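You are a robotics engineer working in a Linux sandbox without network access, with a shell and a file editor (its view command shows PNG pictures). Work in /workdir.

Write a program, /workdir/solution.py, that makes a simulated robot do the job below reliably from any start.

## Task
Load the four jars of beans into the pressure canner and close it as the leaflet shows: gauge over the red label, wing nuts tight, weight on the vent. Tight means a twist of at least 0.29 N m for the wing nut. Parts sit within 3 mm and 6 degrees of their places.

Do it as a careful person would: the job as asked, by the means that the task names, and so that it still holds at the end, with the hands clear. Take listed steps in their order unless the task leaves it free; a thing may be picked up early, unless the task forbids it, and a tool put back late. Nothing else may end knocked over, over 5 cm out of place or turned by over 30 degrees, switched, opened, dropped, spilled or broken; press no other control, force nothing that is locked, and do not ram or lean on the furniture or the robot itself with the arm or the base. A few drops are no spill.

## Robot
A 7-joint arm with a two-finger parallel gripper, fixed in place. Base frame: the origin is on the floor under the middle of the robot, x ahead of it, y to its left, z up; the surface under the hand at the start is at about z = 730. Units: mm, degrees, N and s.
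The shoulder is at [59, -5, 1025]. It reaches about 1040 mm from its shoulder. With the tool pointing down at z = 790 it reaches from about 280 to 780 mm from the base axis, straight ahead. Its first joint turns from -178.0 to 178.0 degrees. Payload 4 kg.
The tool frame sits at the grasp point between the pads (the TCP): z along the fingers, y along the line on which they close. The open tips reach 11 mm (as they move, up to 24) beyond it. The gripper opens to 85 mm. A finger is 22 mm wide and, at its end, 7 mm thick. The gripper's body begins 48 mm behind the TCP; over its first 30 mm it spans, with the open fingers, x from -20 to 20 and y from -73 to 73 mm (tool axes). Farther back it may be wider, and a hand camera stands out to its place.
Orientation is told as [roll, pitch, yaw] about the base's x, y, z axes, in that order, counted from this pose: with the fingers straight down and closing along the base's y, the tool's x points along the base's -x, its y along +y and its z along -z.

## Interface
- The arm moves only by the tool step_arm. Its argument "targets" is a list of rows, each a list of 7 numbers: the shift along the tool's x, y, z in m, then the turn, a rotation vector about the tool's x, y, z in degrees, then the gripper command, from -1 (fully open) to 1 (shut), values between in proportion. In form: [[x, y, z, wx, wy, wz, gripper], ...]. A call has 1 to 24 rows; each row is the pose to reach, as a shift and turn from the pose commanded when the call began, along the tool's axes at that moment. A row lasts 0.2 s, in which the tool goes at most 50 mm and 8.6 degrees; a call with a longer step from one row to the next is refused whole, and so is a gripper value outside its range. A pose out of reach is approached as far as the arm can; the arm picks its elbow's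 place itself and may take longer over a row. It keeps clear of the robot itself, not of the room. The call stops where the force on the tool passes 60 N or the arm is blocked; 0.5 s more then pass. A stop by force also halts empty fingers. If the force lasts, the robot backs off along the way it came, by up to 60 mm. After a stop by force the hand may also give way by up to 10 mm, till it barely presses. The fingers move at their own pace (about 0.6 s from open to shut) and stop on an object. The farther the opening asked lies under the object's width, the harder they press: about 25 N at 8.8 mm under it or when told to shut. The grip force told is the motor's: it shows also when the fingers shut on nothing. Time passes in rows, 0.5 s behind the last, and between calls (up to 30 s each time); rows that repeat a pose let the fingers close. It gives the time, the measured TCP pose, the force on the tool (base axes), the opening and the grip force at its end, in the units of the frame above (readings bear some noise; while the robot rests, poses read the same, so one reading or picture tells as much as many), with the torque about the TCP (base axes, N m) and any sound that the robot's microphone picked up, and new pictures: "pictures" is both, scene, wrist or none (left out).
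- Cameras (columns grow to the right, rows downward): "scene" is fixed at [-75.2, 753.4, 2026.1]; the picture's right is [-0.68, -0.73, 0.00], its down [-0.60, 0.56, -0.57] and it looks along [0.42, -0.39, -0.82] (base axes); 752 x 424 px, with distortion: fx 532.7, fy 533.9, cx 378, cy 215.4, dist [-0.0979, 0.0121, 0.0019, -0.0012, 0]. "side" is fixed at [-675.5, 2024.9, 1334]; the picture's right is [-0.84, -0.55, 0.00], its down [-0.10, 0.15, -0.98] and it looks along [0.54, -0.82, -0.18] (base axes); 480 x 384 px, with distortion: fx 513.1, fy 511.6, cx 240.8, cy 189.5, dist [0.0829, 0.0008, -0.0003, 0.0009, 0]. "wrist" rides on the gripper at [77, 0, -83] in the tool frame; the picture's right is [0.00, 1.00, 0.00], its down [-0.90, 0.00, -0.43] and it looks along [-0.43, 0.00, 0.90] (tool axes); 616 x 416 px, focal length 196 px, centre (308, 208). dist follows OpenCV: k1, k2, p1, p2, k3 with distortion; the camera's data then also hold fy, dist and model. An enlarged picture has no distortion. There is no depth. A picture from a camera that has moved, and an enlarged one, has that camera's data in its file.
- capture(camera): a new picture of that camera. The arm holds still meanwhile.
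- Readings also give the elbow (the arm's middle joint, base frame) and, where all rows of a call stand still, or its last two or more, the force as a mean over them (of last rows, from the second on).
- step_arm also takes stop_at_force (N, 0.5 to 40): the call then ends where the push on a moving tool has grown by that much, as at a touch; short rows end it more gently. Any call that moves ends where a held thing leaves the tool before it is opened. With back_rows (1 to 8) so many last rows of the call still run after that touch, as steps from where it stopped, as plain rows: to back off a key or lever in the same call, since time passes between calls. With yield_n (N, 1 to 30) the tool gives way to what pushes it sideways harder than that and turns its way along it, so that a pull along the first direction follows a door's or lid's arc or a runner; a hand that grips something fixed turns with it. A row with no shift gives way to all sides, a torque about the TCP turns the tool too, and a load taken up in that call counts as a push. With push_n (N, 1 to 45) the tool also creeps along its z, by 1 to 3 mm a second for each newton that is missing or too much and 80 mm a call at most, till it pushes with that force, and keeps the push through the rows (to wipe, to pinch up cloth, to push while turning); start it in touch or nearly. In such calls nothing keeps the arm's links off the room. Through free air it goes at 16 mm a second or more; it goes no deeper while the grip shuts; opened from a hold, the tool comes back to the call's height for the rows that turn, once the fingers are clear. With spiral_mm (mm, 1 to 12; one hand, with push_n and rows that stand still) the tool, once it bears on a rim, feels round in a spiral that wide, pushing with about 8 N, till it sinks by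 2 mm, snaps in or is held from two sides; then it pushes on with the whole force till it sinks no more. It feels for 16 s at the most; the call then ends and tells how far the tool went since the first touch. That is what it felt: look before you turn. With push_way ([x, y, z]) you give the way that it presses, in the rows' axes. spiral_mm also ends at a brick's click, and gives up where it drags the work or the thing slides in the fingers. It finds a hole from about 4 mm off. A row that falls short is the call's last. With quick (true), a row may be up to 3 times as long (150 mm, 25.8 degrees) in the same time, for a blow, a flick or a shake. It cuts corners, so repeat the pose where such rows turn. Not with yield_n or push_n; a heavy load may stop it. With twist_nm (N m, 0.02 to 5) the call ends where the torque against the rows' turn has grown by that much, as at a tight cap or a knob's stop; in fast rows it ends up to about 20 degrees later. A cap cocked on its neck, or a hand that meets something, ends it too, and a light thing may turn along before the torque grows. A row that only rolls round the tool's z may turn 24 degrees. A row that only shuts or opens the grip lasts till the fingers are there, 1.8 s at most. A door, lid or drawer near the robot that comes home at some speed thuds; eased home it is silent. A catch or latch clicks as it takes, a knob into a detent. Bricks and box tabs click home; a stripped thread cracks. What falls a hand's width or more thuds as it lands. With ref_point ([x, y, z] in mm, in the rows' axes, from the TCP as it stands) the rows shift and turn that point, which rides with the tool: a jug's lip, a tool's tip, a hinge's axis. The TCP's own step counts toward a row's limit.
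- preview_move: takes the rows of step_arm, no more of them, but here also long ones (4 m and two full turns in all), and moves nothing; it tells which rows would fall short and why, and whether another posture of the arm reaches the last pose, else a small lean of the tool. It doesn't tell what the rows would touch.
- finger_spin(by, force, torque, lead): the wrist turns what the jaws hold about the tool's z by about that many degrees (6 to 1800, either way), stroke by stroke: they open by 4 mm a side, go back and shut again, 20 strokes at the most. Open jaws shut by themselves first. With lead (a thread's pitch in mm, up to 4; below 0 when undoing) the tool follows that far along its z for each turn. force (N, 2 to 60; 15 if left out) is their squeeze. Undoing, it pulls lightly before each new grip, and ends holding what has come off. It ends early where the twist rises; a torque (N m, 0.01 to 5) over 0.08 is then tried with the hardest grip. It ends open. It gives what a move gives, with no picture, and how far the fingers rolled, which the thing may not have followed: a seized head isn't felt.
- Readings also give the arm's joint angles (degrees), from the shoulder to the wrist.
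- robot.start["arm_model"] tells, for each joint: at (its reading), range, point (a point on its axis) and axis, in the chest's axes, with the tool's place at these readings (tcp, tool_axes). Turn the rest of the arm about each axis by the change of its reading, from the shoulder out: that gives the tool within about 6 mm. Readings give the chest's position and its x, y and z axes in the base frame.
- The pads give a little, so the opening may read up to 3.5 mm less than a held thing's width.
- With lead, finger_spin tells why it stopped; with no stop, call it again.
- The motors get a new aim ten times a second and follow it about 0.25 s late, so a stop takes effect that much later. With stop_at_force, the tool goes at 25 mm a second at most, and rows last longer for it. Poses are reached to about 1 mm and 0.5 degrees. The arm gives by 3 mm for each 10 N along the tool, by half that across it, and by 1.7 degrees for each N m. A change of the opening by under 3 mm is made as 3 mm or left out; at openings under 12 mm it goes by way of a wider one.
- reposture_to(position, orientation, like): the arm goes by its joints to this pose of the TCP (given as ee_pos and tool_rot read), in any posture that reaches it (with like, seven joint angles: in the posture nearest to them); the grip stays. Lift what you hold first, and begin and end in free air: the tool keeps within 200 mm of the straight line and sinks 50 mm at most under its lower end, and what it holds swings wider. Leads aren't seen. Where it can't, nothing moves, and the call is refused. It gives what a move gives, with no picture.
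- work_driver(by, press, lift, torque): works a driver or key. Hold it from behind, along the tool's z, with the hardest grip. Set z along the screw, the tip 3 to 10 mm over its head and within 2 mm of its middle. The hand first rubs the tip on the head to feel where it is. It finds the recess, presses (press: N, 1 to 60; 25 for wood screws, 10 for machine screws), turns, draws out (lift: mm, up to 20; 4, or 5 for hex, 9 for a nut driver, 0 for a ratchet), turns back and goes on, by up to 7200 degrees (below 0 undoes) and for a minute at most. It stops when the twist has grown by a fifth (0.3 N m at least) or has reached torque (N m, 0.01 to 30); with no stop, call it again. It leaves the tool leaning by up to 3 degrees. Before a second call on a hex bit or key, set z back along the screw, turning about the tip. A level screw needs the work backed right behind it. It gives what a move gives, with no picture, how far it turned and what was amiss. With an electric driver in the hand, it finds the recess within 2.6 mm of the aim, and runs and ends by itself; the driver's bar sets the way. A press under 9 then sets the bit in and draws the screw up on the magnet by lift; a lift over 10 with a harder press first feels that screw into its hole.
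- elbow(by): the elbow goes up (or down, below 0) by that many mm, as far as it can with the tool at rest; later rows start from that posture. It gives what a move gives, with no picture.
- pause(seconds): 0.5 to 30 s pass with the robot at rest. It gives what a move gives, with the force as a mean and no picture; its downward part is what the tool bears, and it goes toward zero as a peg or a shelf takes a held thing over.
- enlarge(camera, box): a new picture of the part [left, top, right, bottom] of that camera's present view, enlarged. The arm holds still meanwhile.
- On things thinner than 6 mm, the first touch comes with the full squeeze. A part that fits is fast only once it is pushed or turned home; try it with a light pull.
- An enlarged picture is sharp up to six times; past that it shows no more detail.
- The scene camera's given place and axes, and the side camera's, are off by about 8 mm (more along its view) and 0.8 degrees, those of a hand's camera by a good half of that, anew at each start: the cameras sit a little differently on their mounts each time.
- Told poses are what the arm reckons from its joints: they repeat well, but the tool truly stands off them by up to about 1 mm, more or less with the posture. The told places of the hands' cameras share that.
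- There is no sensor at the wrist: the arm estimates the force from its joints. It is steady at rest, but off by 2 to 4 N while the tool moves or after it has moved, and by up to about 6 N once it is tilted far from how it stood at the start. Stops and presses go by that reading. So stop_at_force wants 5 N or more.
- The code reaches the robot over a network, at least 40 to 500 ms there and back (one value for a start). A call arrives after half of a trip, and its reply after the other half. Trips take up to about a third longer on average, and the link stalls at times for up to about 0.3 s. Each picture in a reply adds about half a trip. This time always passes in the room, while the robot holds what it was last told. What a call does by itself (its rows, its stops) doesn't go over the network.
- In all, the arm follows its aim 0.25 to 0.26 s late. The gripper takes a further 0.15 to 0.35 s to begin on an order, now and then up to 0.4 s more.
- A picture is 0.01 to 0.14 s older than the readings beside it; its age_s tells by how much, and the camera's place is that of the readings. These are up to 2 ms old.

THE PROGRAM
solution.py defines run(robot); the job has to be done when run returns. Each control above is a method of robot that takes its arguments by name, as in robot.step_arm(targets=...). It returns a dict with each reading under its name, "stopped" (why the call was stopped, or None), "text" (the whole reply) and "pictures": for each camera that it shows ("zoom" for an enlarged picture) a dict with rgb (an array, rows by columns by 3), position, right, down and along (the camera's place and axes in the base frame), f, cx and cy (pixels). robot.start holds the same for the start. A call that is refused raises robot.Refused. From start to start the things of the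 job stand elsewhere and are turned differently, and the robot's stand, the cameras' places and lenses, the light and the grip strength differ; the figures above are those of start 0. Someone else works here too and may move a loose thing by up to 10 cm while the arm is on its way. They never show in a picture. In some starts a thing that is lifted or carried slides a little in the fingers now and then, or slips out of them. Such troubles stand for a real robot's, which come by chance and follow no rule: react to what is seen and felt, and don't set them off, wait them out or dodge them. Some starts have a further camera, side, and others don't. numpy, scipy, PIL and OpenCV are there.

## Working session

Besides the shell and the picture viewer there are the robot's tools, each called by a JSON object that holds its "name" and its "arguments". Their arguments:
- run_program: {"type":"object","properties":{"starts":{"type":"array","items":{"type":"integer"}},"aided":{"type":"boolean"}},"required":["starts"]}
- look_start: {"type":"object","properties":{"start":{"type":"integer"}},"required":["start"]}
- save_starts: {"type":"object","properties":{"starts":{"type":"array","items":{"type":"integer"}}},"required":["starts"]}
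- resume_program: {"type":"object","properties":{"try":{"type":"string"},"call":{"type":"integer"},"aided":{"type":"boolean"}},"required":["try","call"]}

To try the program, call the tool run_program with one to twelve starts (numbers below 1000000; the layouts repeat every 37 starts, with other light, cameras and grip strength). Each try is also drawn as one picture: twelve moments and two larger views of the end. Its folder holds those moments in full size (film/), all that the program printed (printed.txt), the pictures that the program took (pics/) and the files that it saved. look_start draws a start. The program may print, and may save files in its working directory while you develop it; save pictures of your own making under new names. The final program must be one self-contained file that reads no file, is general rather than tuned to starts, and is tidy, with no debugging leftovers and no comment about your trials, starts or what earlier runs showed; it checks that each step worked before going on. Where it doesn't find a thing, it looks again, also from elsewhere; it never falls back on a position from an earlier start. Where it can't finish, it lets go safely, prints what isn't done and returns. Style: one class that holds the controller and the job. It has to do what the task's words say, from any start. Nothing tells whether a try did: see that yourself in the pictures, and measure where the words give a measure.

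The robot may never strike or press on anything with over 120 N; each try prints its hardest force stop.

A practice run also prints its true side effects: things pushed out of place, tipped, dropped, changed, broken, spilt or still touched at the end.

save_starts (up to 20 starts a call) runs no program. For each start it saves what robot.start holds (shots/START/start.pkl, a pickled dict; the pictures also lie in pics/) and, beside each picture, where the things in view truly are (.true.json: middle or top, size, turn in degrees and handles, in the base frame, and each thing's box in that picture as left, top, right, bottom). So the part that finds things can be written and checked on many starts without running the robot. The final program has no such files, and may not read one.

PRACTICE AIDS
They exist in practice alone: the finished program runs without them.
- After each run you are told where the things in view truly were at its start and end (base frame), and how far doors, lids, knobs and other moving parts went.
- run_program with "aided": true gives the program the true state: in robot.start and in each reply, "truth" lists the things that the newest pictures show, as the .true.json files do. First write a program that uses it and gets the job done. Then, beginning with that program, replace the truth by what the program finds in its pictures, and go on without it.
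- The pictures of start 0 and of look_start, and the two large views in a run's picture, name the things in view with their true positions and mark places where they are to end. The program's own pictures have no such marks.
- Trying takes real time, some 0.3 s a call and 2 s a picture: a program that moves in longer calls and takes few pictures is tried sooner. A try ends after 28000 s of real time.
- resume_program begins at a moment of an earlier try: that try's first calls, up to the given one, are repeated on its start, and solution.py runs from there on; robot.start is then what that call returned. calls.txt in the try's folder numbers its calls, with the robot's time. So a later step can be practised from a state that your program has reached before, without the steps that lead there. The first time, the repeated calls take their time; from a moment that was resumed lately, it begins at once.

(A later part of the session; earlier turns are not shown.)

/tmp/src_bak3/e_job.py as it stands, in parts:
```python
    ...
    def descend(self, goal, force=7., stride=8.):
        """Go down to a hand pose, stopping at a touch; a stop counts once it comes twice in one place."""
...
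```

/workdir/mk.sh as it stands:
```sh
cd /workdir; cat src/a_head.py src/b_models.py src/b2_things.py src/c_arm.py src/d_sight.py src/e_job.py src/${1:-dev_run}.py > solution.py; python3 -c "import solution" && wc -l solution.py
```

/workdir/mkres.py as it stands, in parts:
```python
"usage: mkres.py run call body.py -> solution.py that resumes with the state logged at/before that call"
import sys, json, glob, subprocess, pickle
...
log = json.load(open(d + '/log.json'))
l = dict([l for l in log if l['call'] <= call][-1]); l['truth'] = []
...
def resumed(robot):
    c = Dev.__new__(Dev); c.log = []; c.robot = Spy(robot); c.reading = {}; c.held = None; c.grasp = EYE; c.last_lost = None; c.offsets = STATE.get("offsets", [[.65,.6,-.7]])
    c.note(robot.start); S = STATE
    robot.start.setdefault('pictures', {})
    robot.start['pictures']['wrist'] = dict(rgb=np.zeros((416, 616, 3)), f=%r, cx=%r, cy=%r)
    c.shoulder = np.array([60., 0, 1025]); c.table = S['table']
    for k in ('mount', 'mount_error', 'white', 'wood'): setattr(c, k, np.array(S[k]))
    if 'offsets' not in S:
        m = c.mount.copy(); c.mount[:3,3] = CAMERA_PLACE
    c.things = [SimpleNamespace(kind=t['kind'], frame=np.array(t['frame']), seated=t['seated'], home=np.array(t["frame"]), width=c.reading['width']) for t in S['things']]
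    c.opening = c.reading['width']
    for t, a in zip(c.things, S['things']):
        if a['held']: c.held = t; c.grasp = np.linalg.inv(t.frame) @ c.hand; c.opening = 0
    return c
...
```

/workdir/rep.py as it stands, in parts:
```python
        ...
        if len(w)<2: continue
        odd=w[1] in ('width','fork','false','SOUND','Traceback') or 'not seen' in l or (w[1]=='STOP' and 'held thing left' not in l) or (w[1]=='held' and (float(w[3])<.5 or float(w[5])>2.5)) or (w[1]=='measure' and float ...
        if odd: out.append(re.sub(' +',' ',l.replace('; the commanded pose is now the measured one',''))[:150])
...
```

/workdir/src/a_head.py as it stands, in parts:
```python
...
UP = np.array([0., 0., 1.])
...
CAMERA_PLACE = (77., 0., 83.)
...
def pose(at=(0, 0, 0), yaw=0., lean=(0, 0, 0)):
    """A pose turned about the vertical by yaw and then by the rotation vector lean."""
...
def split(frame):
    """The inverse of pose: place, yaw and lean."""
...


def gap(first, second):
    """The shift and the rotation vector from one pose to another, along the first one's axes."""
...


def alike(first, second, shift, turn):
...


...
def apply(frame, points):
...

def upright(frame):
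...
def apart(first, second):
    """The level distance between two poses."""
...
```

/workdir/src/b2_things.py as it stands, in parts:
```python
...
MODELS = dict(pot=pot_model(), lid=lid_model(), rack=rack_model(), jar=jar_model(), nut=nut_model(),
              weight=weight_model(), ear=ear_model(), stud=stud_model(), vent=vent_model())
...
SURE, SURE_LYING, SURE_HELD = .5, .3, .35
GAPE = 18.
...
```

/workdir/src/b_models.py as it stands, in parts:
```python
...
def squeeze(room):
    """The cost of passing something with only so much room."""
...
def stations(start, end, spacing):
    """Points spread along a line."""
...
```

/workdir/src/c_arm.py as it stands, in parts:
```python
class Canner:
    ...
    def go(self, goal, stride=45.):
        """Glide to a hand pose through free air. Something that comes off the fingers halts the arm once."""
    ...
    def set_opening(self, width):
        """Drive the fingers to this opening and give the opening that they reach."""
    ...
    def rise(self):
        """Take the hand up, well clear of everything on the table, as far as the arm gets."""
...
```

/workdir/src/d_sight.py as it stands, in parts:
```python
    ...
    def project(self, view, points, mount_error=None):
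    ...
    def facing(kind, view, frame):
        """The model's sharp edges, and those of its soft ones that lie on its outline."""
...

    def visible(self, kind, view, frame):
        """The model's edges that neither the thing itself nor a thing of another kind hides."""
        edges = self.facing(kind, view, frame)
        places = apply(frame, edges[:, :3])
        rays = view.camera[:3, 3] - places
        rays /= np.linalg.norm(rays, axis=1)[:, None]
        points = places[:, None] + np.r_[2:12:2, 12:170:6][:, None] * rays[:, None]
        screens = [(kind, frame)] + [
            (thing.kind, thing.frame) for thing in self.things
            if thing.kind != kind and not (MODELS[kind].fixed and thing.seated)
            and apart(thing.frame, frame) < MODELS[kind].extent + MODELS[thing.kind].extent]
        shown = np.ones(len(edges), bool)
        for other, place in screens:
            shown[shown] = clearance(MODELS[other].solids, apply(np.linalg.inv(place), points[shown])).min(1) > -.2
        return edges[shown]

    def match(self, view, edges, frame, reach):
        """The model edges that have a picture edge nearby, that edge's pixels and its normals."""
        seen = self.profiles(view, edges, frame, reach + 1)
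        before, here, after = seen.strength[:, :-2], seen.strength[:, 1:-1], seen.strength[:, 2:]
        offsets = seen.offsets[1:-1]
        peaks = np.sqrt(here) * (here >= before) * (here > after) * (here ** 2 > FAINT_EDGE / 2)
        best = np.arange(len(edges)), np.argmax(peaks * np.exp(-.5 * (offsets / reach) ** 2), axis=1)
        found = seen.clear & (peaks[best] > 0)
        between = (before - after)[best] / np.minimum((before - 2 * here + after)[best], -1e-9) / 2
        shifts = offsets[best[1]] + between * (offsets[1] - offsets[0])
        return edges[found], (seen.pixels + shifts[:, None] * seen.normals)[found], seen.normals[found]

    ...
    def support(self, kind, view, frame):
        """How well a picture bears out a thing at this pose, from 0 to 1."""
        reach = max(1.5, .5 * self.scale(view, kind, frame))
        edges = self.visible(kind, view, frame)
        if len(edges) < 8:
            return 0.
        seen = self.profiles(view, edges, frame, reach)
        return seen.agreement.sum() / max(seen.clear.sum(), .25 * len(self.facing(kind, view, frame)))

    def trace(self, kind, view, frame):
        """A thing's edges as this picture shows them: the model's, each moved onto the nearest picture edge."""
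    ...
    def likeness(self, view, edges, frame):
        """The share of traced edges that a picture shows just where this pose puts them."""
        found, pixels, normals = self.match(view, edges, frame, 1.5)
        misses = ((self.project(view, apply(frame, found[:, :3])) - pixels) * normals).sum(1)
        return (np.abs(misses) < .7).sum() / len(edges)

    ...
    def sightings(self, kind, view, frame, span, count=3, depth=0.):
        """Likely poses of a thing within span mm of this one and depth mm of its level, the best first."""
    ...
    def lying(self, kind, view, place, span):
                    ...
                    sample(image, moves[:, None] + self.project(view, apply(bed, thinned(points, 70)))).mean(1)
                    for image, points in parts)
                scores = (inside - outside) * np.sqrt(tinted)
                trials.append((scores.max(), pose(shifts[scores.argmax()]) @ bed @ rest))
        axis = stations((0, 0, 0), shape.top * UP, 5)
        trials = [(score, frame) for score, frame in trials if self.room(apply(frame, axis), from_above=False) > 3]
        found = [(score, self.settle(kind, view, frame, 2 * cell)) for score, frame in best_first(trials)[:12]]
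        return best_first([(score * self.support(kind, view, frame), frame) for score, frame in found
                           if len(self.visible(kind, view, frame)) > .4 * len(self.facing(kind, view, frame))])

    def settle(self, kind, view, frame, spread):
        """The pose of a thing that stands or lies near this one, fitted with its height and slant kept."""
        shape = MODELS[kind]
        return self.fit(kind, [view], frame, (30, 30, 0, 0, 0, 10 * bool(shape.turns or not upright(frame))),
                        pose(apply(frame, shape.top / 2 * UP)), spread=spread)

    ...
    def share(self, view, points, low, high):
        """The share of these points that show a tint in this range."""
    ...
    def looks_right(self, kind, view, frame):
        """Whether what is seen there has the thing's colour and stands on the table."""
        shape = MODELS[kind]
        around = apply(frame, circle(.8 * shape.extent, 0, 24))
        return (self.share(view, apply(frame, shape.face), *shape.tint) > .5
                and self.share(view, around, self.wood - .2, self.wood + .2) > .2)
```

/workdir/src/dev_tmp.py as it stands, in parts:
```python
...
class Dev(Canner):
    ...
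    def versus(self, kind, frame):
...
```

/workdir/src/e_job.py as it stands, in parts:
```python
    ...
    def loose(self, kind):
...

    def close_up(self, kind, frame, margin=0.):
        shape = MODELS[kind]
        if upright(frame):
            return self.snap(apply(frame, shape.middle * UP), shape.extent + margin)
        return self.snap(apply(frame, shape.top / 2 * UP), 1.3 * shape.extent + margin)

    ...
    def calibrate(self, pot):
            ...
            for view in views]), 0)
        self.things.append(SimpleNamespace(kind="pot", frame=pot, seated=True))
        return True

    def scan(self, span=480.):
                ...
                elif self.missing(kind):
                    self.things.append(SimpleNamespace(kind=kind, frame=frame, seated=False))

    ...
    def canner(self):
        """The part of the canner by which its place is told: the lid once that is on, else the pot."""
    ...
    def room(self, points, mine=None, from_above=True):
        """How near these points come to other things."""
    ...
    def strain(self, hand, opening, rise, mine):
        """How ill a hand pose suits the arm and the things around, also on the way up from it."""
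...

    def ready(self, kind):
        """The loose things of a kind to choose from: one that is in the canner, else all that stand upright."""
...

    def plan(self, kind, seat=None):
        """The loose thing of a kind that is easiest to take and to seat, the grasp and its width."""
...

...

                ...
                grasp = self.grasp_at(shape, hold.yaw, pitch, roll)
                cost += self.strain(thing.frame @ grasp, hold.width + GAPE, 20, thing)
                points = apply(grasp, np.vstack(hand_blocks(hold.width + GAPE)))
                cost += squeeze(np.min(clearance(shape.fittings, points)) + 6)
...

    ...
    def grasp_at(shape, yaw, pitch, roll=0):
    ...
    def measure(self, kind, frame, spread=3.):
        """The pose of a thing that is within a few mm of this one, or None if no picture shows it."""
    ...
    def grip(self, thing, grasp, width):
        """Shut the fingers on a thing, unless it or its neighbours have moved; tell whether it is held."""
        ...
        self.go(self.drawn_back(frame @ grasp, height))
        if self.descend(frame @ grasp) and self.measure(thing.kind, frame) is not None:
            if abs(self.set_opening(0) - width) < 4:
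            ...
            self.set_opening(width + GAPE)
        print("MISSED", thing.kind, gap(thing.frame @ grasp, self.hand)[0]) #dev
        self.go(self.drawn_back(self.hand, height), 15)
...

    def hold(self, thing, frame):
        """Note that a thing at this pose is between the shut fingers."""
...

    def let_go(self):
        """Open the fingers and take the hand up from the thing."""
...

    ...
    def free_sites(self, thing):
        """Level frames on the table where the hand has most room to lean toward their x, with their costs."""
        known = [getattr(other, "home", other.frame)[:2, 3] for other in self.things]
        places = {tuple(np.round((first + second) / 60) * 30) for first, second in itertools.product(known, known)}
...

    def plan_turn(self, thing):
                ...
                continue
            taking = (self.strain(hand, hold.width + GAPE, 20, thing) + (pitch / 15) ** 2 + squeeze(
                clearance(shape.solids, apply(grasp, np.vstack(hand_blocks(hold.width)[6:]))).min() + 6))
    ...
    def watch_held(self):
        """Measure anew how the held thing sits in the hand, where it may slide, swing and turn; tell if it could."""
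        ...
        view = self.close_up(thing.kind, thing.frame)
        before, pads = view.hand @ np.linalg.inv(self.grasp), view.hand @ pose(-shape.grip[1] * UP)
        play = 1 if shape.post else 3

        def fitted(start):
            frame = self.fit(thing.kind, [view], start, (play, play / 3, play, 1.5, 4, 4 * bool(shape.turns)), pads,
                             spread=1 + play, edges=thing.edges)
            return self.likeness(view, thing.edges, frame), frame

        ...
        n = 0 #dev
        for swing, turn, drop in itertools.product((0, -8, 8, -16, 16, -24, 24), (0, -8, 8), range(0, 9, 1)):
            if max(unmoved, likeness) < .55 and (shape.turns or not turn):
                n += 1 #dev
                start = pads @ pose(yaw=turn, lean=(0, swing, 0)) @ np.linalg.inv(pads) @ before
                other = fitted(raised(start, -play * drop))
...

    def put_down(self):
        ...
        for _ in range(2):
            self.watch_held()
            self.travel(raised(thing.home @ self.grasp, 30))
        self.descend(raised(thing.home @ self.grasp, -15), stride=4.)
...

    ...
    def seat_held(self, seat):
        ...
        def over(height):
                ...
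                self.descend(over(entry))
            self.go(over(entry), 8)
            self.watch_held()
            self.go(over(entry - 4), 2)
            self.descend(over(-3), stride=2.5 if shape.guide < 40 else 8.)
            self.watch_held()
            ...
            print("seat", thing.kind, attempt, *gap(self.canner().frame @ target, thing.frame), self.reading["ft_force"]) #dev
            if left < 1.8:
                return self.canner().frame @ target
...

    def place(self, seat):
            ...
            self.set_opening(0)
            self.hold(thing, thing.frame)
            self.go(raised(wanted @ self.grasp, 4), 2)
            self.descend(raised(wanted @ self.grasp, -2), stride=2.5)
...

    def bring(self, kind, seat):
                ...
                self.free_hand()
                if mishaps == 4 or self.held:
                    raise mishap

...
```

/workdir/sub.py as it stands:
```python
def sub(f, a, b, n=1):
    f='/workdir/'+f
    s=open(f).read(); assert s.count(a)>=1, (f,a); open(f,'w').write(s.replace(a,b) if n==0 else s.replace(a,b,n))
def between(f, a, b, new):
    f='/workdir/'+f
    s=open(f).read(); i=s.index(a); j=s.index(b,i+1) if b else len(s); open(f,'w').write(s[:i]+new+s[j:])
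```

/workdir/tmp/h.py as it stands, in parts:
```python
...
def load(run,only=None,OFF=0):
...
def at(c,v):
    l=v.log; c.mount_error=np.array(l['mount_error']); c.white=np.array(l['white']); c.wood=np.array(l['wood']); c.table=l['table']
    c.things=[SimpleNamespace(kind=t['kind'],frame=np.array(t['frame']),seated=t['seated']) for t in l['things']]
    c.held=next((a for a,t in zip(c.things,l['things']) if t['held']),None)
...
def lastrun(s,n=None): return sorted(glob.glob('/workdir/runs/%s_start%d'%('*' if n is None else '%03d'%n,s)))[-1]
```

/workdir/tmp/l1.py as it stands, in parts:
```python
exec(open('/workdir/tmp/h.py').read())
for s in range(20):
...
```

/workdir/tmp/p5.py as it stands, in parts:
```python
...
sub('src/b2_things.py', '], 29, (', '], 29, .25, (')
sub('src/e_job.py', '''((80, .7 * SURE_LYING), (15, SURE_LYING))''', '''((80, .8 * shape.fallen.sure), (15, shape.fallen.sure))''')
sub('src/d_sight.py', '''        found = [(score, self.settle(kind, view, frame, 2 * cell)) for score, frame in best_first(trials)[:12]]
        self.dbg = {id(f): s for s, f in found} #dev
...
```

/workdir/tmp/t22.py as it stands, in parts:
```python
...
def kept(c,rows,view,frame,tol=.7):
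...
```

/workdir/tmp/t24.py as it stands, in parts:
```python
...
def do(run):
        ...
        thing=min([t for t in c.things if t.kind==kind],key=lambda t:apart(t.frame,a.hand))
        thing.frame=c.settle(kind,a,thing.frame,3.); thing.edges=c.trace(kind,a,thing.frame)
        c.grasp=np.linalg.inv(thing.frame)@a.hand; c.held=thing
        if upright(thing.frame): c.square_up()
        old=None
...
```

```bash
cd /workdir; python3 - <<'E'
from sub import *
f='src/e_job.py'
sub(f,"start = pads @ pose(yaw=turn, lean=(0, swing, 0)) @ np.linalg.inv(pads) @ before","start = pads @ pose(yaw=turn, lean=(0, swing, 0)) @ np.linalg.inv(pads) @ taken")
sub(f,'''        before, pads = view.hand @ np.linalg.inv(self.grasp), view.hand @ pose(-shape.grip[1] * UP)
        play = 1 if shape.post else 3
''','''        before, taken = (view.hand @ np.linalg.inv(grasp) for grasp in (self.grasp, thing.first_grasp))
        pads, play = view.hand @ pose(-shape.grip[1] * UP), 1 if shape.post else 3
''')
sub(f,"range(0, 9, 1)","range(11)")
sub('tmp/t24.py',"c.held=thing\n        if upright","c.held=thing; thing.first_grasp=c.grasp\n        if upright")
E
cd tmp; time python3 t24.py; python3 t25.py
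```

```text
nut 291 [  0   0   0   0   2   8  63 119  85  14] rms new [1.3 1.2 0.5 0.4] old [1.1 1.4 1.3 1.2] multi 8 time 1.2
weight 80 [ 0  0  0  0  0  2  8 33 24 13] rms new [1.1 1.1 0.5 0.3] old [1.2 1.2 1.  0.8] multi 1 time 0.2
jar 338 [  0   0   0   0   3  27  88 118  88  14] rms new [1.1 1.2 0.6 0.3] old [1.1 1.3 1.  0.5] multi 24 time 0.5
lid 117 [ 0  0  0  5  4  6 22 22 37 21] rms new [1.6 1.3 4.1 0.7] old [2.3 1.9 6.5 4.2] multi 21 time 1.4
   s/033_start2 280 True 0.75 0.56 0 [ 0.  -0.5  2.2  0. ] [-0.3 -0.   1.7 -0.2]
   s/033_start2 284 True 0.77 0.77 0 [ 0.6 -0.2  2.2  0.8] [0.2 0.2 1.5 0.9]
   /034_start19 263 True 0.9 0.89 0 [-0.3 -0.5  2.8 -0.1] [ 0.2 -0.   0.6 -0.2]
   /034_start19 272 True 0.61 0.5 0 [ 1.4  1.1  2.6 -0.5] [ 1.2  0.9  1.  -0.4]
   /034_start19 276 True 0.64 0.63 0 [ 1.8  1.6  2.3 -0.6] [ 1.6  1.8  0.8 -0.5]
   /034_start44 268 True 0.56 0.17 34 [-1.5 -1.1 -5.7  3.5] [-2.9  0.7 -5.1 12.6]
   /034_start44 282 True 0.57 0.16 34 [-1.1 -0.4 -4.7  1.7] [-1.4  0.8 -3.4  5.8]
   /034_start44 319 True 0.52 0.24 231 [-2.3 -0.6 -4.   0.5] [-4.   2.3 -9.5  9.8]
   /034_start44 324 True 0.39 0.19 231 [-3.5 -0.9 -5.4 -0.1] [-2.7 -1.3 -7.4  1.9]
   /034_start44 327 True 0.48 0.18 231 [-1.7 -1.6 -6.   0.9] [-3.4  1.8 -9.1  5. ]
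   /034_start44 331 True 0.55 0.21 231 [-1.  -0.9 -2.4  1. ] [ -3.    3.6 -10.8   5.4]
   /034_start44 370 True 0.39 0.26 231 [ -3.6  -0.3 -16.3  -0.3] [ -5.5   3.4 -12.7   6.9]
   /034_start44 374 False 0.35 0.11 231 [ -3.9  -2.5 -16.9  -1.8] [ -6.1   0.8 -13.4   5.6]
   /034_start44 377 True 0.42 0.14 231 [ -4.2   2.5 -13.9  -2.1] [ -4.9   3.8 -13.8   3.4]
   /034_start44 381 True 0.37 0.18 231 [ -4.2   0.1 -20.8   0.9] [ -5.9   2.2 -13.9   4.3]
   /034_start44 384 True 0.37 0.22 231 [-5.9  4.   9.3 -1.4] [ -5.7   4.1 -15.2   3.8]
   /034_start44 388 True 0.45 0.21 231 [-2.7  0.2 -4.6 -2.1] [ -4.9   4.  -15.7   1.9]
   /034_start44 390 True 0.46 0.23 231 [-2.3  0.9 -4.9 -1.2] None
   /042_start39 424 True 0.93 0.93 0 [ 1.9 -0.1  2.6 -0.6] [ 0.6 -0.6  0.2 -0.3]
   /042_start39 434 True 0.68 0.27 2 [ 0.2  0.6  3.8 -0.6] [ 1.9  0.9  2.1 -0.4]
   /042_start39 438 True 0.76 0.71 0 [1.1 0.9 2.9 0.6] [2.8 1.1 0.9 0.6]
   /042_start39 441 True 0.64 0.64 0 [ 1.4  1.1  3.  -0.3] None
rack 120 [ 0  0  0  0  0  0  6 23 34 57] rms new [1.3 1.2 0.6 0.3] old [1.  1.1 5.2 0.3] multi 3 time 0.1
   /034_start14 84 True 0.85 0.83 0 [ 1.5 -0.4  2.1  0.4] [ 1.3 -0.2  1.   0.4]
real	0m47.463s
user	1m17.675s
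sys	0m4.117s
```

```bash
cd /workdir; python3 - <<'E'
from sub import *
f='src/d_sight.py'
sub(f,'''    def visible(self, kind, view, frame):
        """The model's edges that neither the thing itself nor a thing of another kind hides."""
        edges = self.facing(kind, view, frame)
''','''    def visible(self, kind, view, frame, traced=None):
        """The model's edges, or traced ones, that neither the thing itself nor a thing of another kind hides."""
        edges = self.facing(kind, view, frame) if traced is None else traced
''')
sub(f,"screens = [(kind, frame)] + [","screens = [(kind, frame)] * (traced is None) + [")
sub(f,'''        found, pixels, normals = self.match(view, edges, frame, 1.5)
''','''        if len(edges) < 8:
            return 0.
        found, pixels, normals = self.match(view, edges, frame, 1.5)
''')
sub(f,'''    def settle(self, kind, view, frame, spread):
        """The pose of a thing that stands or lies near this one, fitted with its height and slant kept."""''','''    def settle(self, kind, view, frame, spread, rise=0.):
        """The pose of a thing that stands or lies near this one, with its slant kept and its height within rise."""''')
sub(f,"(30, 30, 0, 0, 0, 10 * bool(shape.turns or not upright(frame)))","(30, 30, rise, 0, 0, 10 * bool(shape.turns or not upright(frame)))")
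f='src/e_job.py'
sub(f,'''        pads, play = view.hand @ pose(-shape.grip[1] * UP), 1 if shape.post else 3
''','''        pads, play = view.hand @ pose(-shape.grip[1] * UP), 1 if shape.post else 3
        edges = self.visible(thing.kind, view, before, thing.edges)
''')
sub(f,"edges=thing.edges)","edges=edges)")
sub(f,"self.likeness(view, thing.edges, ","self.likeness(view, edges, ",0)
between(f,"    def hold(self, thing, frame):","    def let_go(self):",'''    def hold(self, thing):
        """Note how a thing sits between the fingers that have just shut on it, and how it looks there."""
        view = self.close_up(thing.kind, thing.frame)
        frame = self.settle(thing.kind, view, thing.frame, 3., rise=2. * MODELS[thing.kind].wide)
        print("  hold", thing.kind, round(self.support(thing.kind, view, frame), 2), *gap(thing.frame, frame), self.versus(thing.kind, frame)) #dev
        if self.support(thing.kind, view, frame) > SURE_LYING:
            thing.frame = frame
        thing.edges = self.trace(thing.kind, view, thing.frame)
        thing.width, thing.tipped = self.reading["width"], not upright(thing.frame)
        self.held = thing
        self.grasp = thing.first_grasp = np.linalg.inv(thing.frame) @ self.hand

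''')
between(f,"        if self.descend(frame @ grasp) and self.measure","        print(\"MISSED\"",'''        frame = self.measure(thing.kind, frame) if self.descend(frame @ grasp) else None
        if frame is not None:
            if abs(self.set_opening(0) - width) < 4:
                thing.frame = thing.home = frame
                self.hold(thing)
                return True
            print("width", self.reading["width"]) #dev
            self.set_opening(width + GAPE)
        thing.missed.append(grasp)
''')
sub(f,"            self.hold(thing, thing.frame)\n","            self.hold(thing)\n")
sub(f,'''    def close_up(self, kind''','''    def enlist(self, kind, frame, seated=False):
        self.things.append(SimpleNamespace(kind=kind, frame=frame, home=frame, seated=seated, missed=[]))

    def close_up(self, kind''')
sub(f,'''self.things.append(SimpleNamespace(kind="pot", frame=pot, seated=True))''','''self.enlist("pot", pot, seated=True)''')
sub(f,'''self.things.append(SimpleNamespace(kind=kind, frame=frame, seated=False))''','''self.enlist(kind, frame)''',0)
sub(f,'''getattr(other, "home", other.frame)[:2, 3]''','''other.home[:2, 3]''')
sub(f,'''                cost += self.strain(thing.frame @ grasp, hold.width + GAPE, 20, thing)
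''','''                cost += self.taking(thing, grasp, hold.width)
''')
sub(f,'''taking = (self.strain(hand, hold.width + GAPE, 20, thing) + (pitch / 15) ** 2 + squeeze(''','''taking = (self.taking(thing, grasp, hold.width) + (pitch / 15) ** 2 + squeeze(''')
sub(f,'''    def ready(self, kind):''','''    def taking(self, thing, grasp, width):
        """How ill a grasp suits the taking of a thing: by its strain, a blocked view, and having missed before."""
        hand, top = thing.frame @ grasp, apply(thing.frame, MODELS[thing.kind].top * UP)
        sight = stations(apply(hand, CAMERA_PLACE), top, 4)
        return (self.strain(hand, width + GAPE, 20, thing) + squeeze(self.room(sight, thing, from_above=False) - 8)
                + 8 * sum(alike(grasp, other, 30, 25) for other in thing.missed))

    def ready(self, kind):''')
sub(f,'''            self.go(over(entry), 8)
            self.watch_held()
''','''            self.go(over(entry), 8)
            if not self.watch_held():
                break
''')
sub(f,'''            self.watch_held()
            left = gap''','''            seen = self.watch_held()
            left = gap''')
sub(f,"if left < 1.8:","if seen and left < min(3.5, .3 * shape.guide):")
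sub('mkres.py','home=np.array(t["frame"]),','home=np.array(t["frame"]), missed=[],')
sub('tmp/h.py',"seated=t['seated'])","seated=t['seated'],missed=[],home=np.array(t['frame']))")
sub('tmp/t24.py',"thing.frame,3.);","thing.frame,3.,2.*MODELS[kind].wide);")
E
cd tmp; python3 t24.py; python3 t25.py | grep -v start44; cat > t26.py <<'E'
from h import *
import h
c,V,T=load(lastrun(44,42),lambda l:636<=l['call']<=644)
for v in V:
    at(c,v); f=pose([640.1,548,c.table])
    s=c.sightings('nut',v,f,12,2)
    print(v.log['call'],v.tag,[(round(a,2),b[:3,3],len(c.visible('nut',v,b))/len(c.facing('nut',v,b))) for a,b in s])
c,V,T=load(lastrun(37,42),lambda l:l['call']==192)
at(c,V[0]); c.things[[i for i,t in enumerate(c.things) if t.kind=='jar' and apart(t.frame,c.canner().frame)<80 and not t.seated][0] if any(t.kind=='jar' and apart(t.frame,c.canner().frame)<80 and not t.seated for t in c.things) else 0].seated=True
c.held=None
import time; t=time.time(); c.plan('jar',pose([0,60,14])); print(time.time()-t)
# visible share of true things in scans
sh={}
for s in (37,44,38,39):
    c,V,T=load(lastrun(s,42),lambda l:'confirm scan' in l['tag'] or 'confirm grip' in l['tag'])
    for v in V:
        at(c,v)
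        for t in c.things:
            if not t.seated and np.linalg.norm(c.project(v,apply(t.frame,MODELS[t.kind].middle*UP))-[308,208])<60: sh.setdefault(t.kind,[]).append(len(c.visible(t.kind,v,t.frame))/len(c.facing(t.kind,v,t.frame)))
for k in sh: print(k,np.sort(sh[k])[:8],np.median(sh[k]))
E
python3 t26.py
```

```text
nut 291 [  0   0   0   0   2   8  63 119  85  14] rms new [1.3 1.2 0.5 0.4] old [1.1 1.4 1.3 1.2] multi 8 time 1.3
weight 80 [ 0  0  0  0  0  2  8 33 24 13] rms new [1.1 1.1 0.5 0.3] old [1.2 1.2 1.  0.8] multi 1 time 0.2
jar 338 [  0   0   0   0   0  10  83 140  91  14] rms new [1.1 1.2 0.6 0.3] old [1.1 1.3 1.  0.5] multi 15 time 0.4
lid 117 [ 0  0  0  4  6 12 16 24 30 25] rms new [1.9 1.2 3.7 1.1] old [2.3 1.9 6.5 4.2] multi 26 time 1.3
rack 120 [ 0  0  0  0  0  1  5 22 36 56] rms new [1.2 1.2 0.4 0.3] old [1.  1.1 5.2 0.3] multi 3 time 0.1
636 find_fallen search fetch bring fasten_nuts []
638 scan search fetch bring fasten_nuts []
639 close_up confirm scan search fetch []
640 close_up confirm scan search fetch []
641 find_fallen search fetch bring fasten_nuts []
643 scan search fetch bring fasten_nuts [(np.float64(0.53), array([641.72, 547.02, 729.37]), 0.3017241379310345), (np.float64(0.5), array([643.01, 545.08, 729.37]), 0.33620689655172414)]
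644 close_up confirm scan search fetch [(np.float64(0.44), array([640.  , 547.91, 729.37]), 0.3103448275862069), (np.float64(0.11), array([639.12, 543.14, 729.37]), 0.1896551724137931)]
plan jar 165.9 -45 [-8.49 -8.49  0.  ] [396.22  99.56 729.99] [-11.8, 26.6, 32.0, 72.5, -13.9, 84.6, -137.6]
1.0896613597869873
jar [0.61 0.62 0.62 0.62 0.63 0.63 0.63 0.63] 0.7523809523809524
rack [0.94 0.94 0.94 0.97 0.98] 0.9383333333333334
lid [0.97 0.97 0.98 0.98 0.98 0.99] 0.9777070063694268
nut [0.92 0.97 0.97 0.97 0.97 0.97 0.97 0.97] 0.975
weight [0.72 0.72 0.72 0.72 0.72 0.72 0.72 0.72] 0.7222222222222222
```

```bash
cd /workdir/tmp; cat > t27.py <<'E'
from h import *
c,V,T=load(lastrun(37,42),lambda l:l['call']==197)
at(c,V[0]); print([(t.kind,t.frame[:3,3],t.seated) for t in c.things], split(c.canner().frame)[1])
t=min(c.loose('jar'),key=lambda t:apart(t.frame,pose([396,99,0]))); sh=MODELS['jar']
for yaw in range(-180,180,15):
    r=[]
    for p in (-24,-12,0,12,24):
        g=c.grasp_at(sh,yaw,p); hand=t.frame@g
        sight=stations(apply(hand,CAMERA_PLACE),apply(t.frame,sh.top*UP),4)
        r.append('%6.0f/%3.0f'%(c.strain(hand,57+18,20,t),c.room(sight,t,from_above=False)))
    print('%4d'%yaw,*r)
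E
python3 t27.py
```

```text
[('pot', array([557.36,  64.71, 729.99]), True), ('rack', array([558.63,  65.  , 735.99]), True), ('jar', array([600.24,  21.81, 743.99]), True), ('jar', array([515.87, 108.23, 743.99]), True), ('jar', array([396.22,  99.56, 729.99]), False), ('jar', array([600.69, 107.13, 743.99]), True), ('lid', array([ 596.96, -234.48,  729.99]), False), ('nut', array([352.16, -97.57, 729.99]), False), ('nut', array([413.28, -47.21, 729.99]), False), ('nut', array([ 420.35, -158.88,  729.99]), False), ('weight', array([ 375.07, -272.53,  729.99]), False)] -0.6198812343477016
-180    221/ 53    106/ 54     87/ 54     89/ 55    220/ 55
-165    277/ 53    204/ 54    114/ 54    117/ 54    273/ 54
-150    278/ 53    250/ 54    202/ 54     75/ 54    185/ 54
-135    236/ 53    233/ 53    205/ 54    148/ 54    169/ 54
-120    226/ 53    208/ 53    182/ 53    169/ 53    208/ 53
-105    209/ 53    171/ 53    178/ 53    186/ 53    199/ 53
 -90    182/ 47    177/ 46    185/ 46    180/ 46    184/ 46
 -75     34/ 41    169/ 34    175/ 29    155/ 28    192/ 28
 -60     27/ 36      1/ 26     47/ 17    170/  8    185/  2
 -45     40/ 32      1/ 21      1/ 11     19/  0    178/ -4
 -30     60/ 30      1/ 18      1/  8     10/ -2    177/ -4
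 -15    102/ 30      1/ 17      0/  6      2/ -3    131/ -3
   0    198/ 30      3/ 19      0/  8      9/ -3    172/ -3
  15    265/ 33      3/ 22      0/ 11     88/  1    159/ -3
  30    156/ 37      7/ 27    134/ 20    164/ 12    448/  5
  45    147/ 42    126/ 37    182/ 33    177/ 23    307/ 11
  60    207/ 49    168/ 48    181/ 48    183/ 38    178/ 34
  75    198/ 53    185/ 53    177/ 53    170/ 53    183/ 53
  90    184/ 53    180/ 53    185/ 53    176/ 53    175/ 53
 105    192/ 53    156/ 53    175/ 54    169/ 54     34/ 54
 120    181/ 53    171/ 54     48/ 54      2/ 54     28/ 54
 135    213/ 53     25/ 54      2/ 54      2/ 54     41/ 55
 150    219/ 53     42/ 54      2/ 54      2/ 55     61/ 55
 165    147/ 54     68/ 54     42/ 54     42/ 55    133/ 55
```

```bash
cd /workdir; python3 - <<'E'
from sub import *
f='src/d_sight.py'
sub(f,'''                           if len(self.visible(kind, view, frame)) > .4 * len(self.facing(kind, view, frame))])''','''                           if self.in_view(kind, view, frame)])''')
sub(f,'''    def match(self''','''    def in_view(self, kind, view, frame):
        return len(self.visible(kind, view, frame)) > .4 * len(self.facing(kind, view, frame))

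    def match(self''')
sub(f,'''"""Whether what is seen there has the thing's colour and stands on the table."""''','''"""Whether that place is in view, and what is there has the thing's colour and stands on the table."""''')
sub(f,'''return (self.share(view, apply(frame, shape.face)''','''return (self.in_view(kind, view, frame) and self.share(view, apply(frame, shape.face)''')
E
sh mk.sh; grep -h -B3 "slipped out" runs/0[234]*_start*/dev.txt /dev/null | grep -c MISHAP; for f in runs/0[234]*_start*/dev.txt; do awk -v f=$f '/ plan /{p=$0} /MISHAP.*slipped/{print f; print "   ", substr(p,1,90); print "   ", substr($0,1,130)}' $f; done
```

```text
1667 solution.py
10
runs/033_start10/dev.txt
      72 plan jar 3.0 90 [12. -0.  0.] [212.5 552.  729.6]
      87 MISHAP the jar slipped out of the fingers [ 210.7  545.8 1037.6] stopped in row 6: the held thing left the tool; the commande
runs/034_start15/dev.txt
     250 plan nut 4.7 0 [  0. -12.   0.] [479.4 223.9 729.6]
     265 MISHAP the nut slipped out of the fingers [ 476.5  220.2 1016. ] stopped in row 8: the held thing left the tool; the commande
runs/034_start16/dev.txt
     696 plan weight 0.0 0 [0. 0. 0.] [585.3 -18.5 729.6]
     713 MISHAP the weight slipped out of the fingers [ 498.6  281.2 1020.4] stopped in row 11: the held thing left the tool; the comm
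runs/034_start19/dev.txt
     604 plan nut 0.7 0 [0. 0. 0.] [470.8 284.8 729.7]
     617 MISHAP the nut slipped out of the fingers [471.7 285.7 791.4] stopped in row 9: the held thing left the tool; the commanded p
runs/042_start10/dev.txt
     188 plan jar 3.0 30 [-4.   6.9  0. ] [407.6 357.1 729.8] [36.0, 57.8, -14.7, 41.7, 18.0, 
     203 MISHAP the jar slipped out of the fingers [408.7 357.9 984.8] stopped in row 4: the held thing left the tool; the commanded p
runs/042_start16/dev.txt
     253 plan nut 2.9 0 [ 0. -8.  0.] [542.7  95.  729.4] [43.8, 41.9, -16.2, 56.3, 10.7, 83.8
     270 MISHAP the nut slipped out of the fingers [ 539.5  120.7 1016.4] stopped in row 4: the held thing left the tool; the commande
runs/042_start16/dev.txt
     414 plan nut 2.4 0 [0. 0. 0.] [317.6 290.8 729.4] [62.3, 31.1, 22.2, 60.4, -14.2, 70.1, 8
     429 MISHAP the nut slipped out of the fingers [318.1 290.1 792.9] stopped in row 10: the held thing left the tool; the commanded 
runs/042_start37/dev.txt
     848 plan weight 0.2 -30 [0. 0. 0.] [ 375.1 -272.5  730. ] [-23.9, -3.3, -15.9, 104.0, -1.
     862 MISHAP the weight slipped out of the fingers [ 375.3 -272.1 1024.4] stopped in row 8: the held thing left the tool; the comma
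runs/042_start37/dev.txt
     867 plan weight 1.4 -75 [ 3.9  1.  -0. ] [ 532.6 -125.8  730. ] [-39.6, -6.4, 1.0, 107.0,
     884 MISHAP the weight slipped out of the fingers [ 543.3 -104.  1021.3] stopped in row 5: the held thing left the tool; the comma
runs/042_start37/dev.txt
     867 plan weight 1.4 -75 [ 3.9  1.  -0. ] [ 532.6 -125.8  730. ] [-39.6, -6.4, 1.0, 107.0,
     935 MISHAP the weight slipped out of the fingers [698.7   0.3 901.6] stopped in row 5: the held thing left the tool; the commande
```

```bash
cd /workdir; python3 - <<'E'
from sub import *
sub('src/e_job.py','if mishaps == 4 or self.held:','if mishaps == 6 or self.held:')
sub('rep.py',"(w[1]=='held' and (float(w[3])<.5 or float(w[5])>2.5))","(w[1]=='held' and (float(w[3])<.5 or float(w[5])<.2)) or (w[1]=='hold' and float(w[3])<.5)")
E
sh mk.sh
```

```text
1667 solution.py
```

{"name": "run_program", "arguments": {"starts": [37,39,44,40,41,42,43,45], "aided": true}}

```text
start 37: the program ran to its end; ended at 1980 s after 920 calls; force stops 1, the hardest at 60 N; side effects: none; picture: runs/043_start37/film.png
truly, at the start (base frame, mm): canner pot middle [577.0, 65.0, 813.0], turned -90.0 degrees; jar rack middle [585.0, 339.0, 792.0], turned -86.0 degrees; bean jar middle [437.0, 503.0, 782.0], turned 96.0 degrees; bean jar middle [399.0, 99.0, 782.0], turned -88.0 degrees; bean jar middle [387.0, 329.0, 782.0], turned 128.0 degrees; bean jar middle [388.0, 215.0, 782.0], turned 66.0 degrees; canner lid middle [616.0, -239.0, 768.0], turned -101.0 degrees; vent weight middle [375.0, -274.0, 750.0], turned -52.0 degrees; wing nut middle [414.0, -49.0, 742.0], turned 86.0 degrees; wing nut middle [353.0, -100.0, 742.0], turned -166.0 degrees; wing nut middle [421.0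, -160.0, 742.0], turned 42.0 degrees
truly, at the end (base frame, mm): canner pot middle [578.0, 61.0, 813.0], turned -93.0 degrees; jar rack middle [561.0, 63.0, 798.0], turned -92.0 degrees; bean jar middle [517.0, 23.0, 796.0], turned -131.0 degrees; bean jar middle [518.0, 107.0, 796.0], turned 91.0 degrees; bean jar middle [606.0, 104.0, 796.0], turned 121.0 degrees; bean jar middle [602.0, 19.0, 796.0], turned -13.0 degrees; canner lid middle [578.0, 60.0, 906.0], turned -93.0 degrees; vent weight middle [623.0, 58.0, 923.0], turned 123.0 degrees; wing nut middle [488.0, -50.0, 895.0], turned 166.0 degrees; wing nut middle [693.0, 56.0, 895.0], turned 154.0 degrees; wing nut middle [500.0, 181.0, 895.0], turned 11.0 degrees
DONE 1979.4

start 39: the program ran to its end; ended at 1840 s after 759 calls; force stops 0; side effects: none; picture: runs/043_start39/film.png
truly, at the start (base frame, mm): canner pot middle [558.0, 357.0, 813.0], turned -48.0 degrees; jar rack middle [368.0, 591.0, 792.0], turned -30.0 degrees; bean jar middle [100.0, 538.0, 782.0], turned -3.0 degrees; bean jar middle [425.0, 217.0, 782.0], turned -94.0 degrees; bean jar middle [245.0, 369.0, 782.0], turned -31.0 degrees; bean jar middle [306.0, 307.0, 782.0], turned -40.0 degrees; canner lid middle [867.0, 202.0, 768.0], turned 149.0 degrees; vent weight middle [746.0, -4.0, 750.0], turned 123.0 degrees; wing nut middle [629.0, 117.0, 742.0], turned -26.0 degrees; wing nut middle [653.0, -17.0, 742.0], turned 131.0 degrees; wing nut middle [602.0, 21.0, 742.0], turned 50.0 degrees
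truly, at the end (base frame, mm): canner pot middle [558.0, 356.0, 813.0], turned -48.0 degrees; jar rack middle [545.0, 345.0, 798.0], turned -48.0 degrees; bean jar middle [547.0, 403.0, 796.0], turned 10.0 degrees; bean jar middle [604.0, 341.0, 796.0], turned -129.0 degrees; bean jar middle [542.0, 285.0, 796.0], turned -9.0 degrees; bean jar middle [485.0, 347.0, 796.0], turned -89.0 degrees; canner lid middle [559.0, 356.0, 906.0], turned -48.0 degrees; vent weight middle [593.0, 386.0, 923.0], turned 163.0 degrees; wing nut middle [643.0, 434.0, 895.0], turned 14.0 degrees; wing nut middle [418.0, 385.0, 895.0], turned -155.0 degrees; wing nut middle [572.0, 214.0, 895.0], turned -171.0 degrees
DONE 1840.2

start 44: the program ran to its end; ended at 1790 s after 722 calls; force stops 0; side effects: none; picture: runs/043_start44/film.png
truly, at the start (base frame, mm): canner pot middle [478.0, 542.0, 813.0], turned 130.0 degrees; jar rack middle [270.0, 794.0, 792.0], turned -156.0 degrees; bean jar middle [61.0, 696.0, 782.0], turned -173.0 degrees; bean jar middle [131.0, 621.0, 782.0], turned -46.0 degrees; bean jar middle [201.0, 527.0, 782.0], turned 105.0 degrees; bean jar middle [278.0, 456.0, 782.0], turned -56.0 degrees; canner lid middle [726.0, 335.0, 768.0], turned -42.0 degrees; vent weight middle [590.0, 166.0, 750.0], turned 150.0 degrees; wing nut middle [454.0, 302.0, 742.0], turned -63.0 degrees; wing nut middle [392.0, 353.0, 742.0], turned 75.0 degrees; wing nut middle [528.0, 249.0, 742.0], turned -86.0 degrees
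truly, at the end (base frame, mm): canner pot middle [478.0, 543.0, 813.0], turned 130.0 degrees; jar rack middle [492.0, 555.0, 798.0], turned -140.0 degrees; bean jar middle [487.0, 496.0, 796.0], turned 65.0 degrees; bean jar middle [497.0, 615.0, 796.0], turned -47.0 degrees; bean jar middle [434.0, 560.0, 796.0], turned 22.0 degrees; bean jar middle [551.0, 550.0, 796.0], turned -122.0 degrees; canner lid middle [479.0, 544.0, 906.0], turned 130.0 degrees; vent weight middle [446.0, 515.0, 923.0], turned 169.0 degrees; wing nut middle [469.0, 685.0, 895.0], turned 29.0 degrees; wing nut middle [390.0, 469.0, 895.0], turned 44.0 degrees; wing nut middle [617.0, 509.0, 895.0], turned -154.0 degrees
DONE 1789.8

start 40: the program ran to its end; ended at 1450 s after 719 calls; force stops 0; side effects: none; picture: runs/043_start40/film.png
truly, at the start (base frame, mm): canner pot middle [468.0, 372.0, 813.0], turned -40.0 degrees; jar rack middle [283.0, 565.0, 792.0], turned -47.0 degrees; bean jar middle [87.0, 601.0, 782.0], turned -165.0 degrees; bean jar middle [56.0, 470.0, 782.0], turned 99.0 degrees; bean jar middle [159.0, 382.0, 782.0], turned -28.0 degrees; bean jar middle [251.0, 318.0, 782.0], turned -20.0 degrees; canner lid middle [747.0, 153.0, 768.0], turned -91.0 degrees; vent weight middle [612.0, -63.0, 750.0], turned 36.0 degrees; wing nut middle [309.0, 269.0, 742.0], turned -161.0 degrees; wing nut middle [415.0, 124.0, 742.0], turned 3.0 degrees; wing nut middle [544.0, 38.0, 742.0], turned 156.0 degrees
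truly, at the end (base frame, mm): canner pot middle [469.0, 372.0, 813.0], turned -41.0 degrees; jar rack middle [458.0, 359.0, 798.0], turned -41.0 degrees; bean jar middle [453.0, 420.0, 796.0], turned -152.0 degrees; bean jar middle [518.0, 364.0, 796.0], turned 11.0 degrees; bean jar middle [463.0, 300.0, 796.0], turned -11.0 degrees; bean jar middle [400.0, 354.0, 796.0], turned -87.0 degrees; canner lid middle [468.0, 372.0, 906.0], turned -41.0 degrees; vent weight middle [498.0, 405.0, 923.0], turned 80.0 degrees; wing nut middle [501.0, 233.0, 895.0], turned 30.0 degrees; wing nut middle [544.0, 459.0, 895.0], turned 27.0 degrees; wing nut middle [327.0, 383.0, 895.0], turned -137.0 degrees
DONE 1449.9

start 41: the program ran to its end; ended at 1861 s after 857 calls; force stops 0; side effects: none; picture: runs/043_start41/film.png
truly, at the start (base frame, mm): canner pot middle [421.0, 457.0, 813.0], turned -45.0 degrees; jar rack middle [219.0, 693.0, 792.0], turned 148.0 degrees; bean jar middle [-10.0, 656.0, 782.0], turned -120.0 degrees; bean jar middle [93.0, 570.0, 782.0], turned -19.0 degrees; bean jar middle [160.0, 508.0, 782.0], turned -28.0 degrees; bean jar middle [247.0, 392.0, 782.0], turned -19.0 degrees; canner lid middle [774.0, 320.0, 768.0], turned -101.0 degrees; vent weight middle [557.0, 210.0, 750.0], turned -40.0 degrees; wing nut middle [309.0, 287.0, 742.0], turned -44.0 degrees; wing nut middle [487.0, 284.0, 742.0], turned 40.0 degrees; wing nut middle [443.0, 217.0, 742.0], turned 34.0 degrees
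truly, at the end (base frame, mm): canner pot middle [421.0, 456.0, 813.0], turned -45.0 degrees; jar rack middle [410.0, 444.0, 798.0], turned 135.0 degrees; bean jar middle [411.0, 504.0, 796.0], turned -126.0 degrees; bean jar middle [410.0, 384.0, 796.0], turned 56.0 degrees; bean jar middle [469.0, 442.0, 796.0], turned -106.0 degrees; bean jar middle [350.0, 446.0, 796.0], turned 96.0 degrees; canner lid middle [421.0, 456.0, 906.0], turned -46.0 degrees; vent weight middle [453.0, 486.0, 923.0], turned -37.0 degrees; wing nut middle [280.0, 478.0, 895.0], turned 41.0 degrees; wing nut middle [443.0, 315.0, 895.0], turned 115.0 degrees; wing nut middle [503.0, 537.0, 895.0], turned 28.0 degrees; leaflet middle [443.0, 844.0, 863.0], turned -37.0 degrees
DONE 1860.5

start 42: the program ran to its end; ended at 1825 s after 792 calls; force stops 0; side effects: none; picture: runs/043_start42/film.png
truly, at the start (base frame, mm): canner pot middle [510.0, 472.0, 813.0], turned -49.0 degrees; jar rack middle [252.0, 714.0, 792.0], turned -124.0 degrees; bean jar middle [38.0, 639.0, 782.0], turned 30.0 degrees; bean jar middle [144.0, 553.0, 782.0], turned -46.0 degrees; bean jar middle [238.0, 487.0, 782.0], turned -41.0 degrees; bean jar middle [289.0, 417.0, 782.0], turned 25.0 degrees; canner lid middle [752.0, 272.0, 768.0], turned -130.0 degrees; vent weight middle [693.0, 21.0, 750.0], turned -142.0 degrees; wing nut middle [545.0, 195.0, 742.0], turned 104.0 degrees; wing nut middle [360.0, 346.0, 742.0], turned -11.0 degrees; wing nut middle [537.0, 106.0, 742.0], turned 119.0 degrees
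truly, at the end (base frame, mm): canner pot middle [510.0, 472.0, 813.0], turned -49.0 degrees; jar rack middle [496.0, 461.0, 798.0], turned -140.0 degrees; bean jar middle [557.0, 456.0, 796.0], turned -60.0 degrees; bean jar middle [501.0, 521.0, 796.0], turned -45.0 degrees; bean jar middle [438.0, 465.0, 796.0], turned -104.0 degrees; bean jar middle [492.0, 401.0, 796.0], turned 41.0 degrees; canner lid middle [510.0, 472.0, 906.0], turned -49.0 degrees; vent weight middle [544.0, 500.0, 923.0], turned 140.0 degrees; wing nut middle [371.0, 504.0, 895.0], turned 34.0 degrees; wing nut middle [521.0, 329.0, 895.0], turned 18.0 degrees; wing nut middle [598.0, 547.0, 895.0], turned -161.0 degrees
DONE 1824.8

start 43: the program ran to its end; ended at 1565 s after 754 calls; force stops 0; side effects: none; picture: runs/043_start43/film.png
truly, at the start (base frame, mm): canner pot middle [519.0, 399.0, 813.0], turned -42.0 degrees; jar rack middle [298.0, 568.0, 792.0], turned -48.0 degrees; bean jar middle [152.0, 672.0, 782.0], turned -92.0 degrees; bean jar middle [181.0, 461.0, 782.0], turned -63.0 degrees; bean jar middle [397.0, 226.0, 782.0], turned -157.0 degrees; bean jar middle [247.0, 388.0, 782.0], turned -14.0 degrees; canner lid middle [880.0, 262.0, 768.0], turned 12.0 degrees; vent weight middle [658.0, -92.0, 750.0], turned -32.0 degrees; wing nut middle [464.0, 143.0, 742.0], turned -99.0 degrees; wing nut middle [712.0, 79.0, 742.0], turned 118.0 degrees; wing nut middle [611.0, 206.0, 742.0], turned -174.0 degrees
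truly, at the end (base frame, mm): canner pot middle [519.0, 399.0, 813.0], turned -42.0 degrees; jar rack middle [508.0, 386.0, 798.0], turned -43.0 degrees; bean jar middle [448.0, 383.0, 796.0], turned -106.0 degrees; bean jar middle [505.0, 446.0, 796.0], turned -45.0 degrees; bean jar middle [511.0, 326.0, 796.0], turned -77.0 degrees; bean jar middle [567.0, 389.0, 796.0], turned -76.0 degrees; canner lid middle [519.0, 399.0, 906.0], turned -42.0 degrees; vent weight middle [549.0, 433.0, 923.0], turned 29.0 degrees; wing nut middle [597.0, 484.0, 895.0], turned -153.0 degrees; wing nut middle [377.0, 414.0, 895.0], turned -152.0 degrees; wing nut middle [547.0, 259.0, 895.0], turned -151.0 degrees
DONE 1565.3

start 45: the program ran to its end; ended at 1647 s after 741 calls; force stops 0; side effects: none; picture: runs/043_start45/film.png
truly, at the start (base frame, mm): canner pot middle [493.0, 401.0, 813.0], turned 52.0 degrees; jar rack middle [313.0, 625.0, 792.0], turned -40.0 degrees; bean jar middle [78.0, 539.0, 782.0], turned -92.0 degrees; bean jar middle [149.0, 485.0, 782.0], turned -38.0 degrees; bean jar middle [219.0, 422.0, 782.0], turned -9.0 degrees; bean jar middle [312.0, 274.0, 782.0], turned -178.0 degrees; canner lid middle [790.0, 249.0, 768.0], turned -32.0 degrees; vent weight middle [749.0, 12.0, 750.0], turned -26.0 degrees; wing nut middle [395.0, 234.0, 742.0], turned 131.0 degrees; wing nut middle [570.0, 162.0, 742.0], turned -131.0 degrees; wing nut middle [540.0, 88.0, 742.0], turned 90.0 degrees
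truly, at the end (base frame, mm): canner pot middle [493.0, 401.0, 813.0], turned 51.0 degrees; jar rack middle [508.0, 389.0, 798.0], turned -39.0 degrees; bean jar middle [515.0, 332.0, 796.0], turned -97.0 degrees; bean jar middle [450.0, 383.0, 796.0], turned -98.0 degrees; bean jar middle [569.0, 397.0, 796.0], turned -69.0 degrees; bean jar middle [501.0, 449.0, 796.0], turned -127.0 degrees; canner lid middle [494.0, 401.0, 906.0], turned 52.0 degrees; vent weight middle [459.0, 429.0, 923.0], turned 28.0 degrees; wing nut middle [631.0, 439.0, 895.0], turned 32.0 degrees; wing nut middle [403.0, 473.0, 895.0], turned -150.0 degrees; wing nut middle [487.0, 258.0, 895.0], turned 0.0 degrees
DONE 1646.5
```

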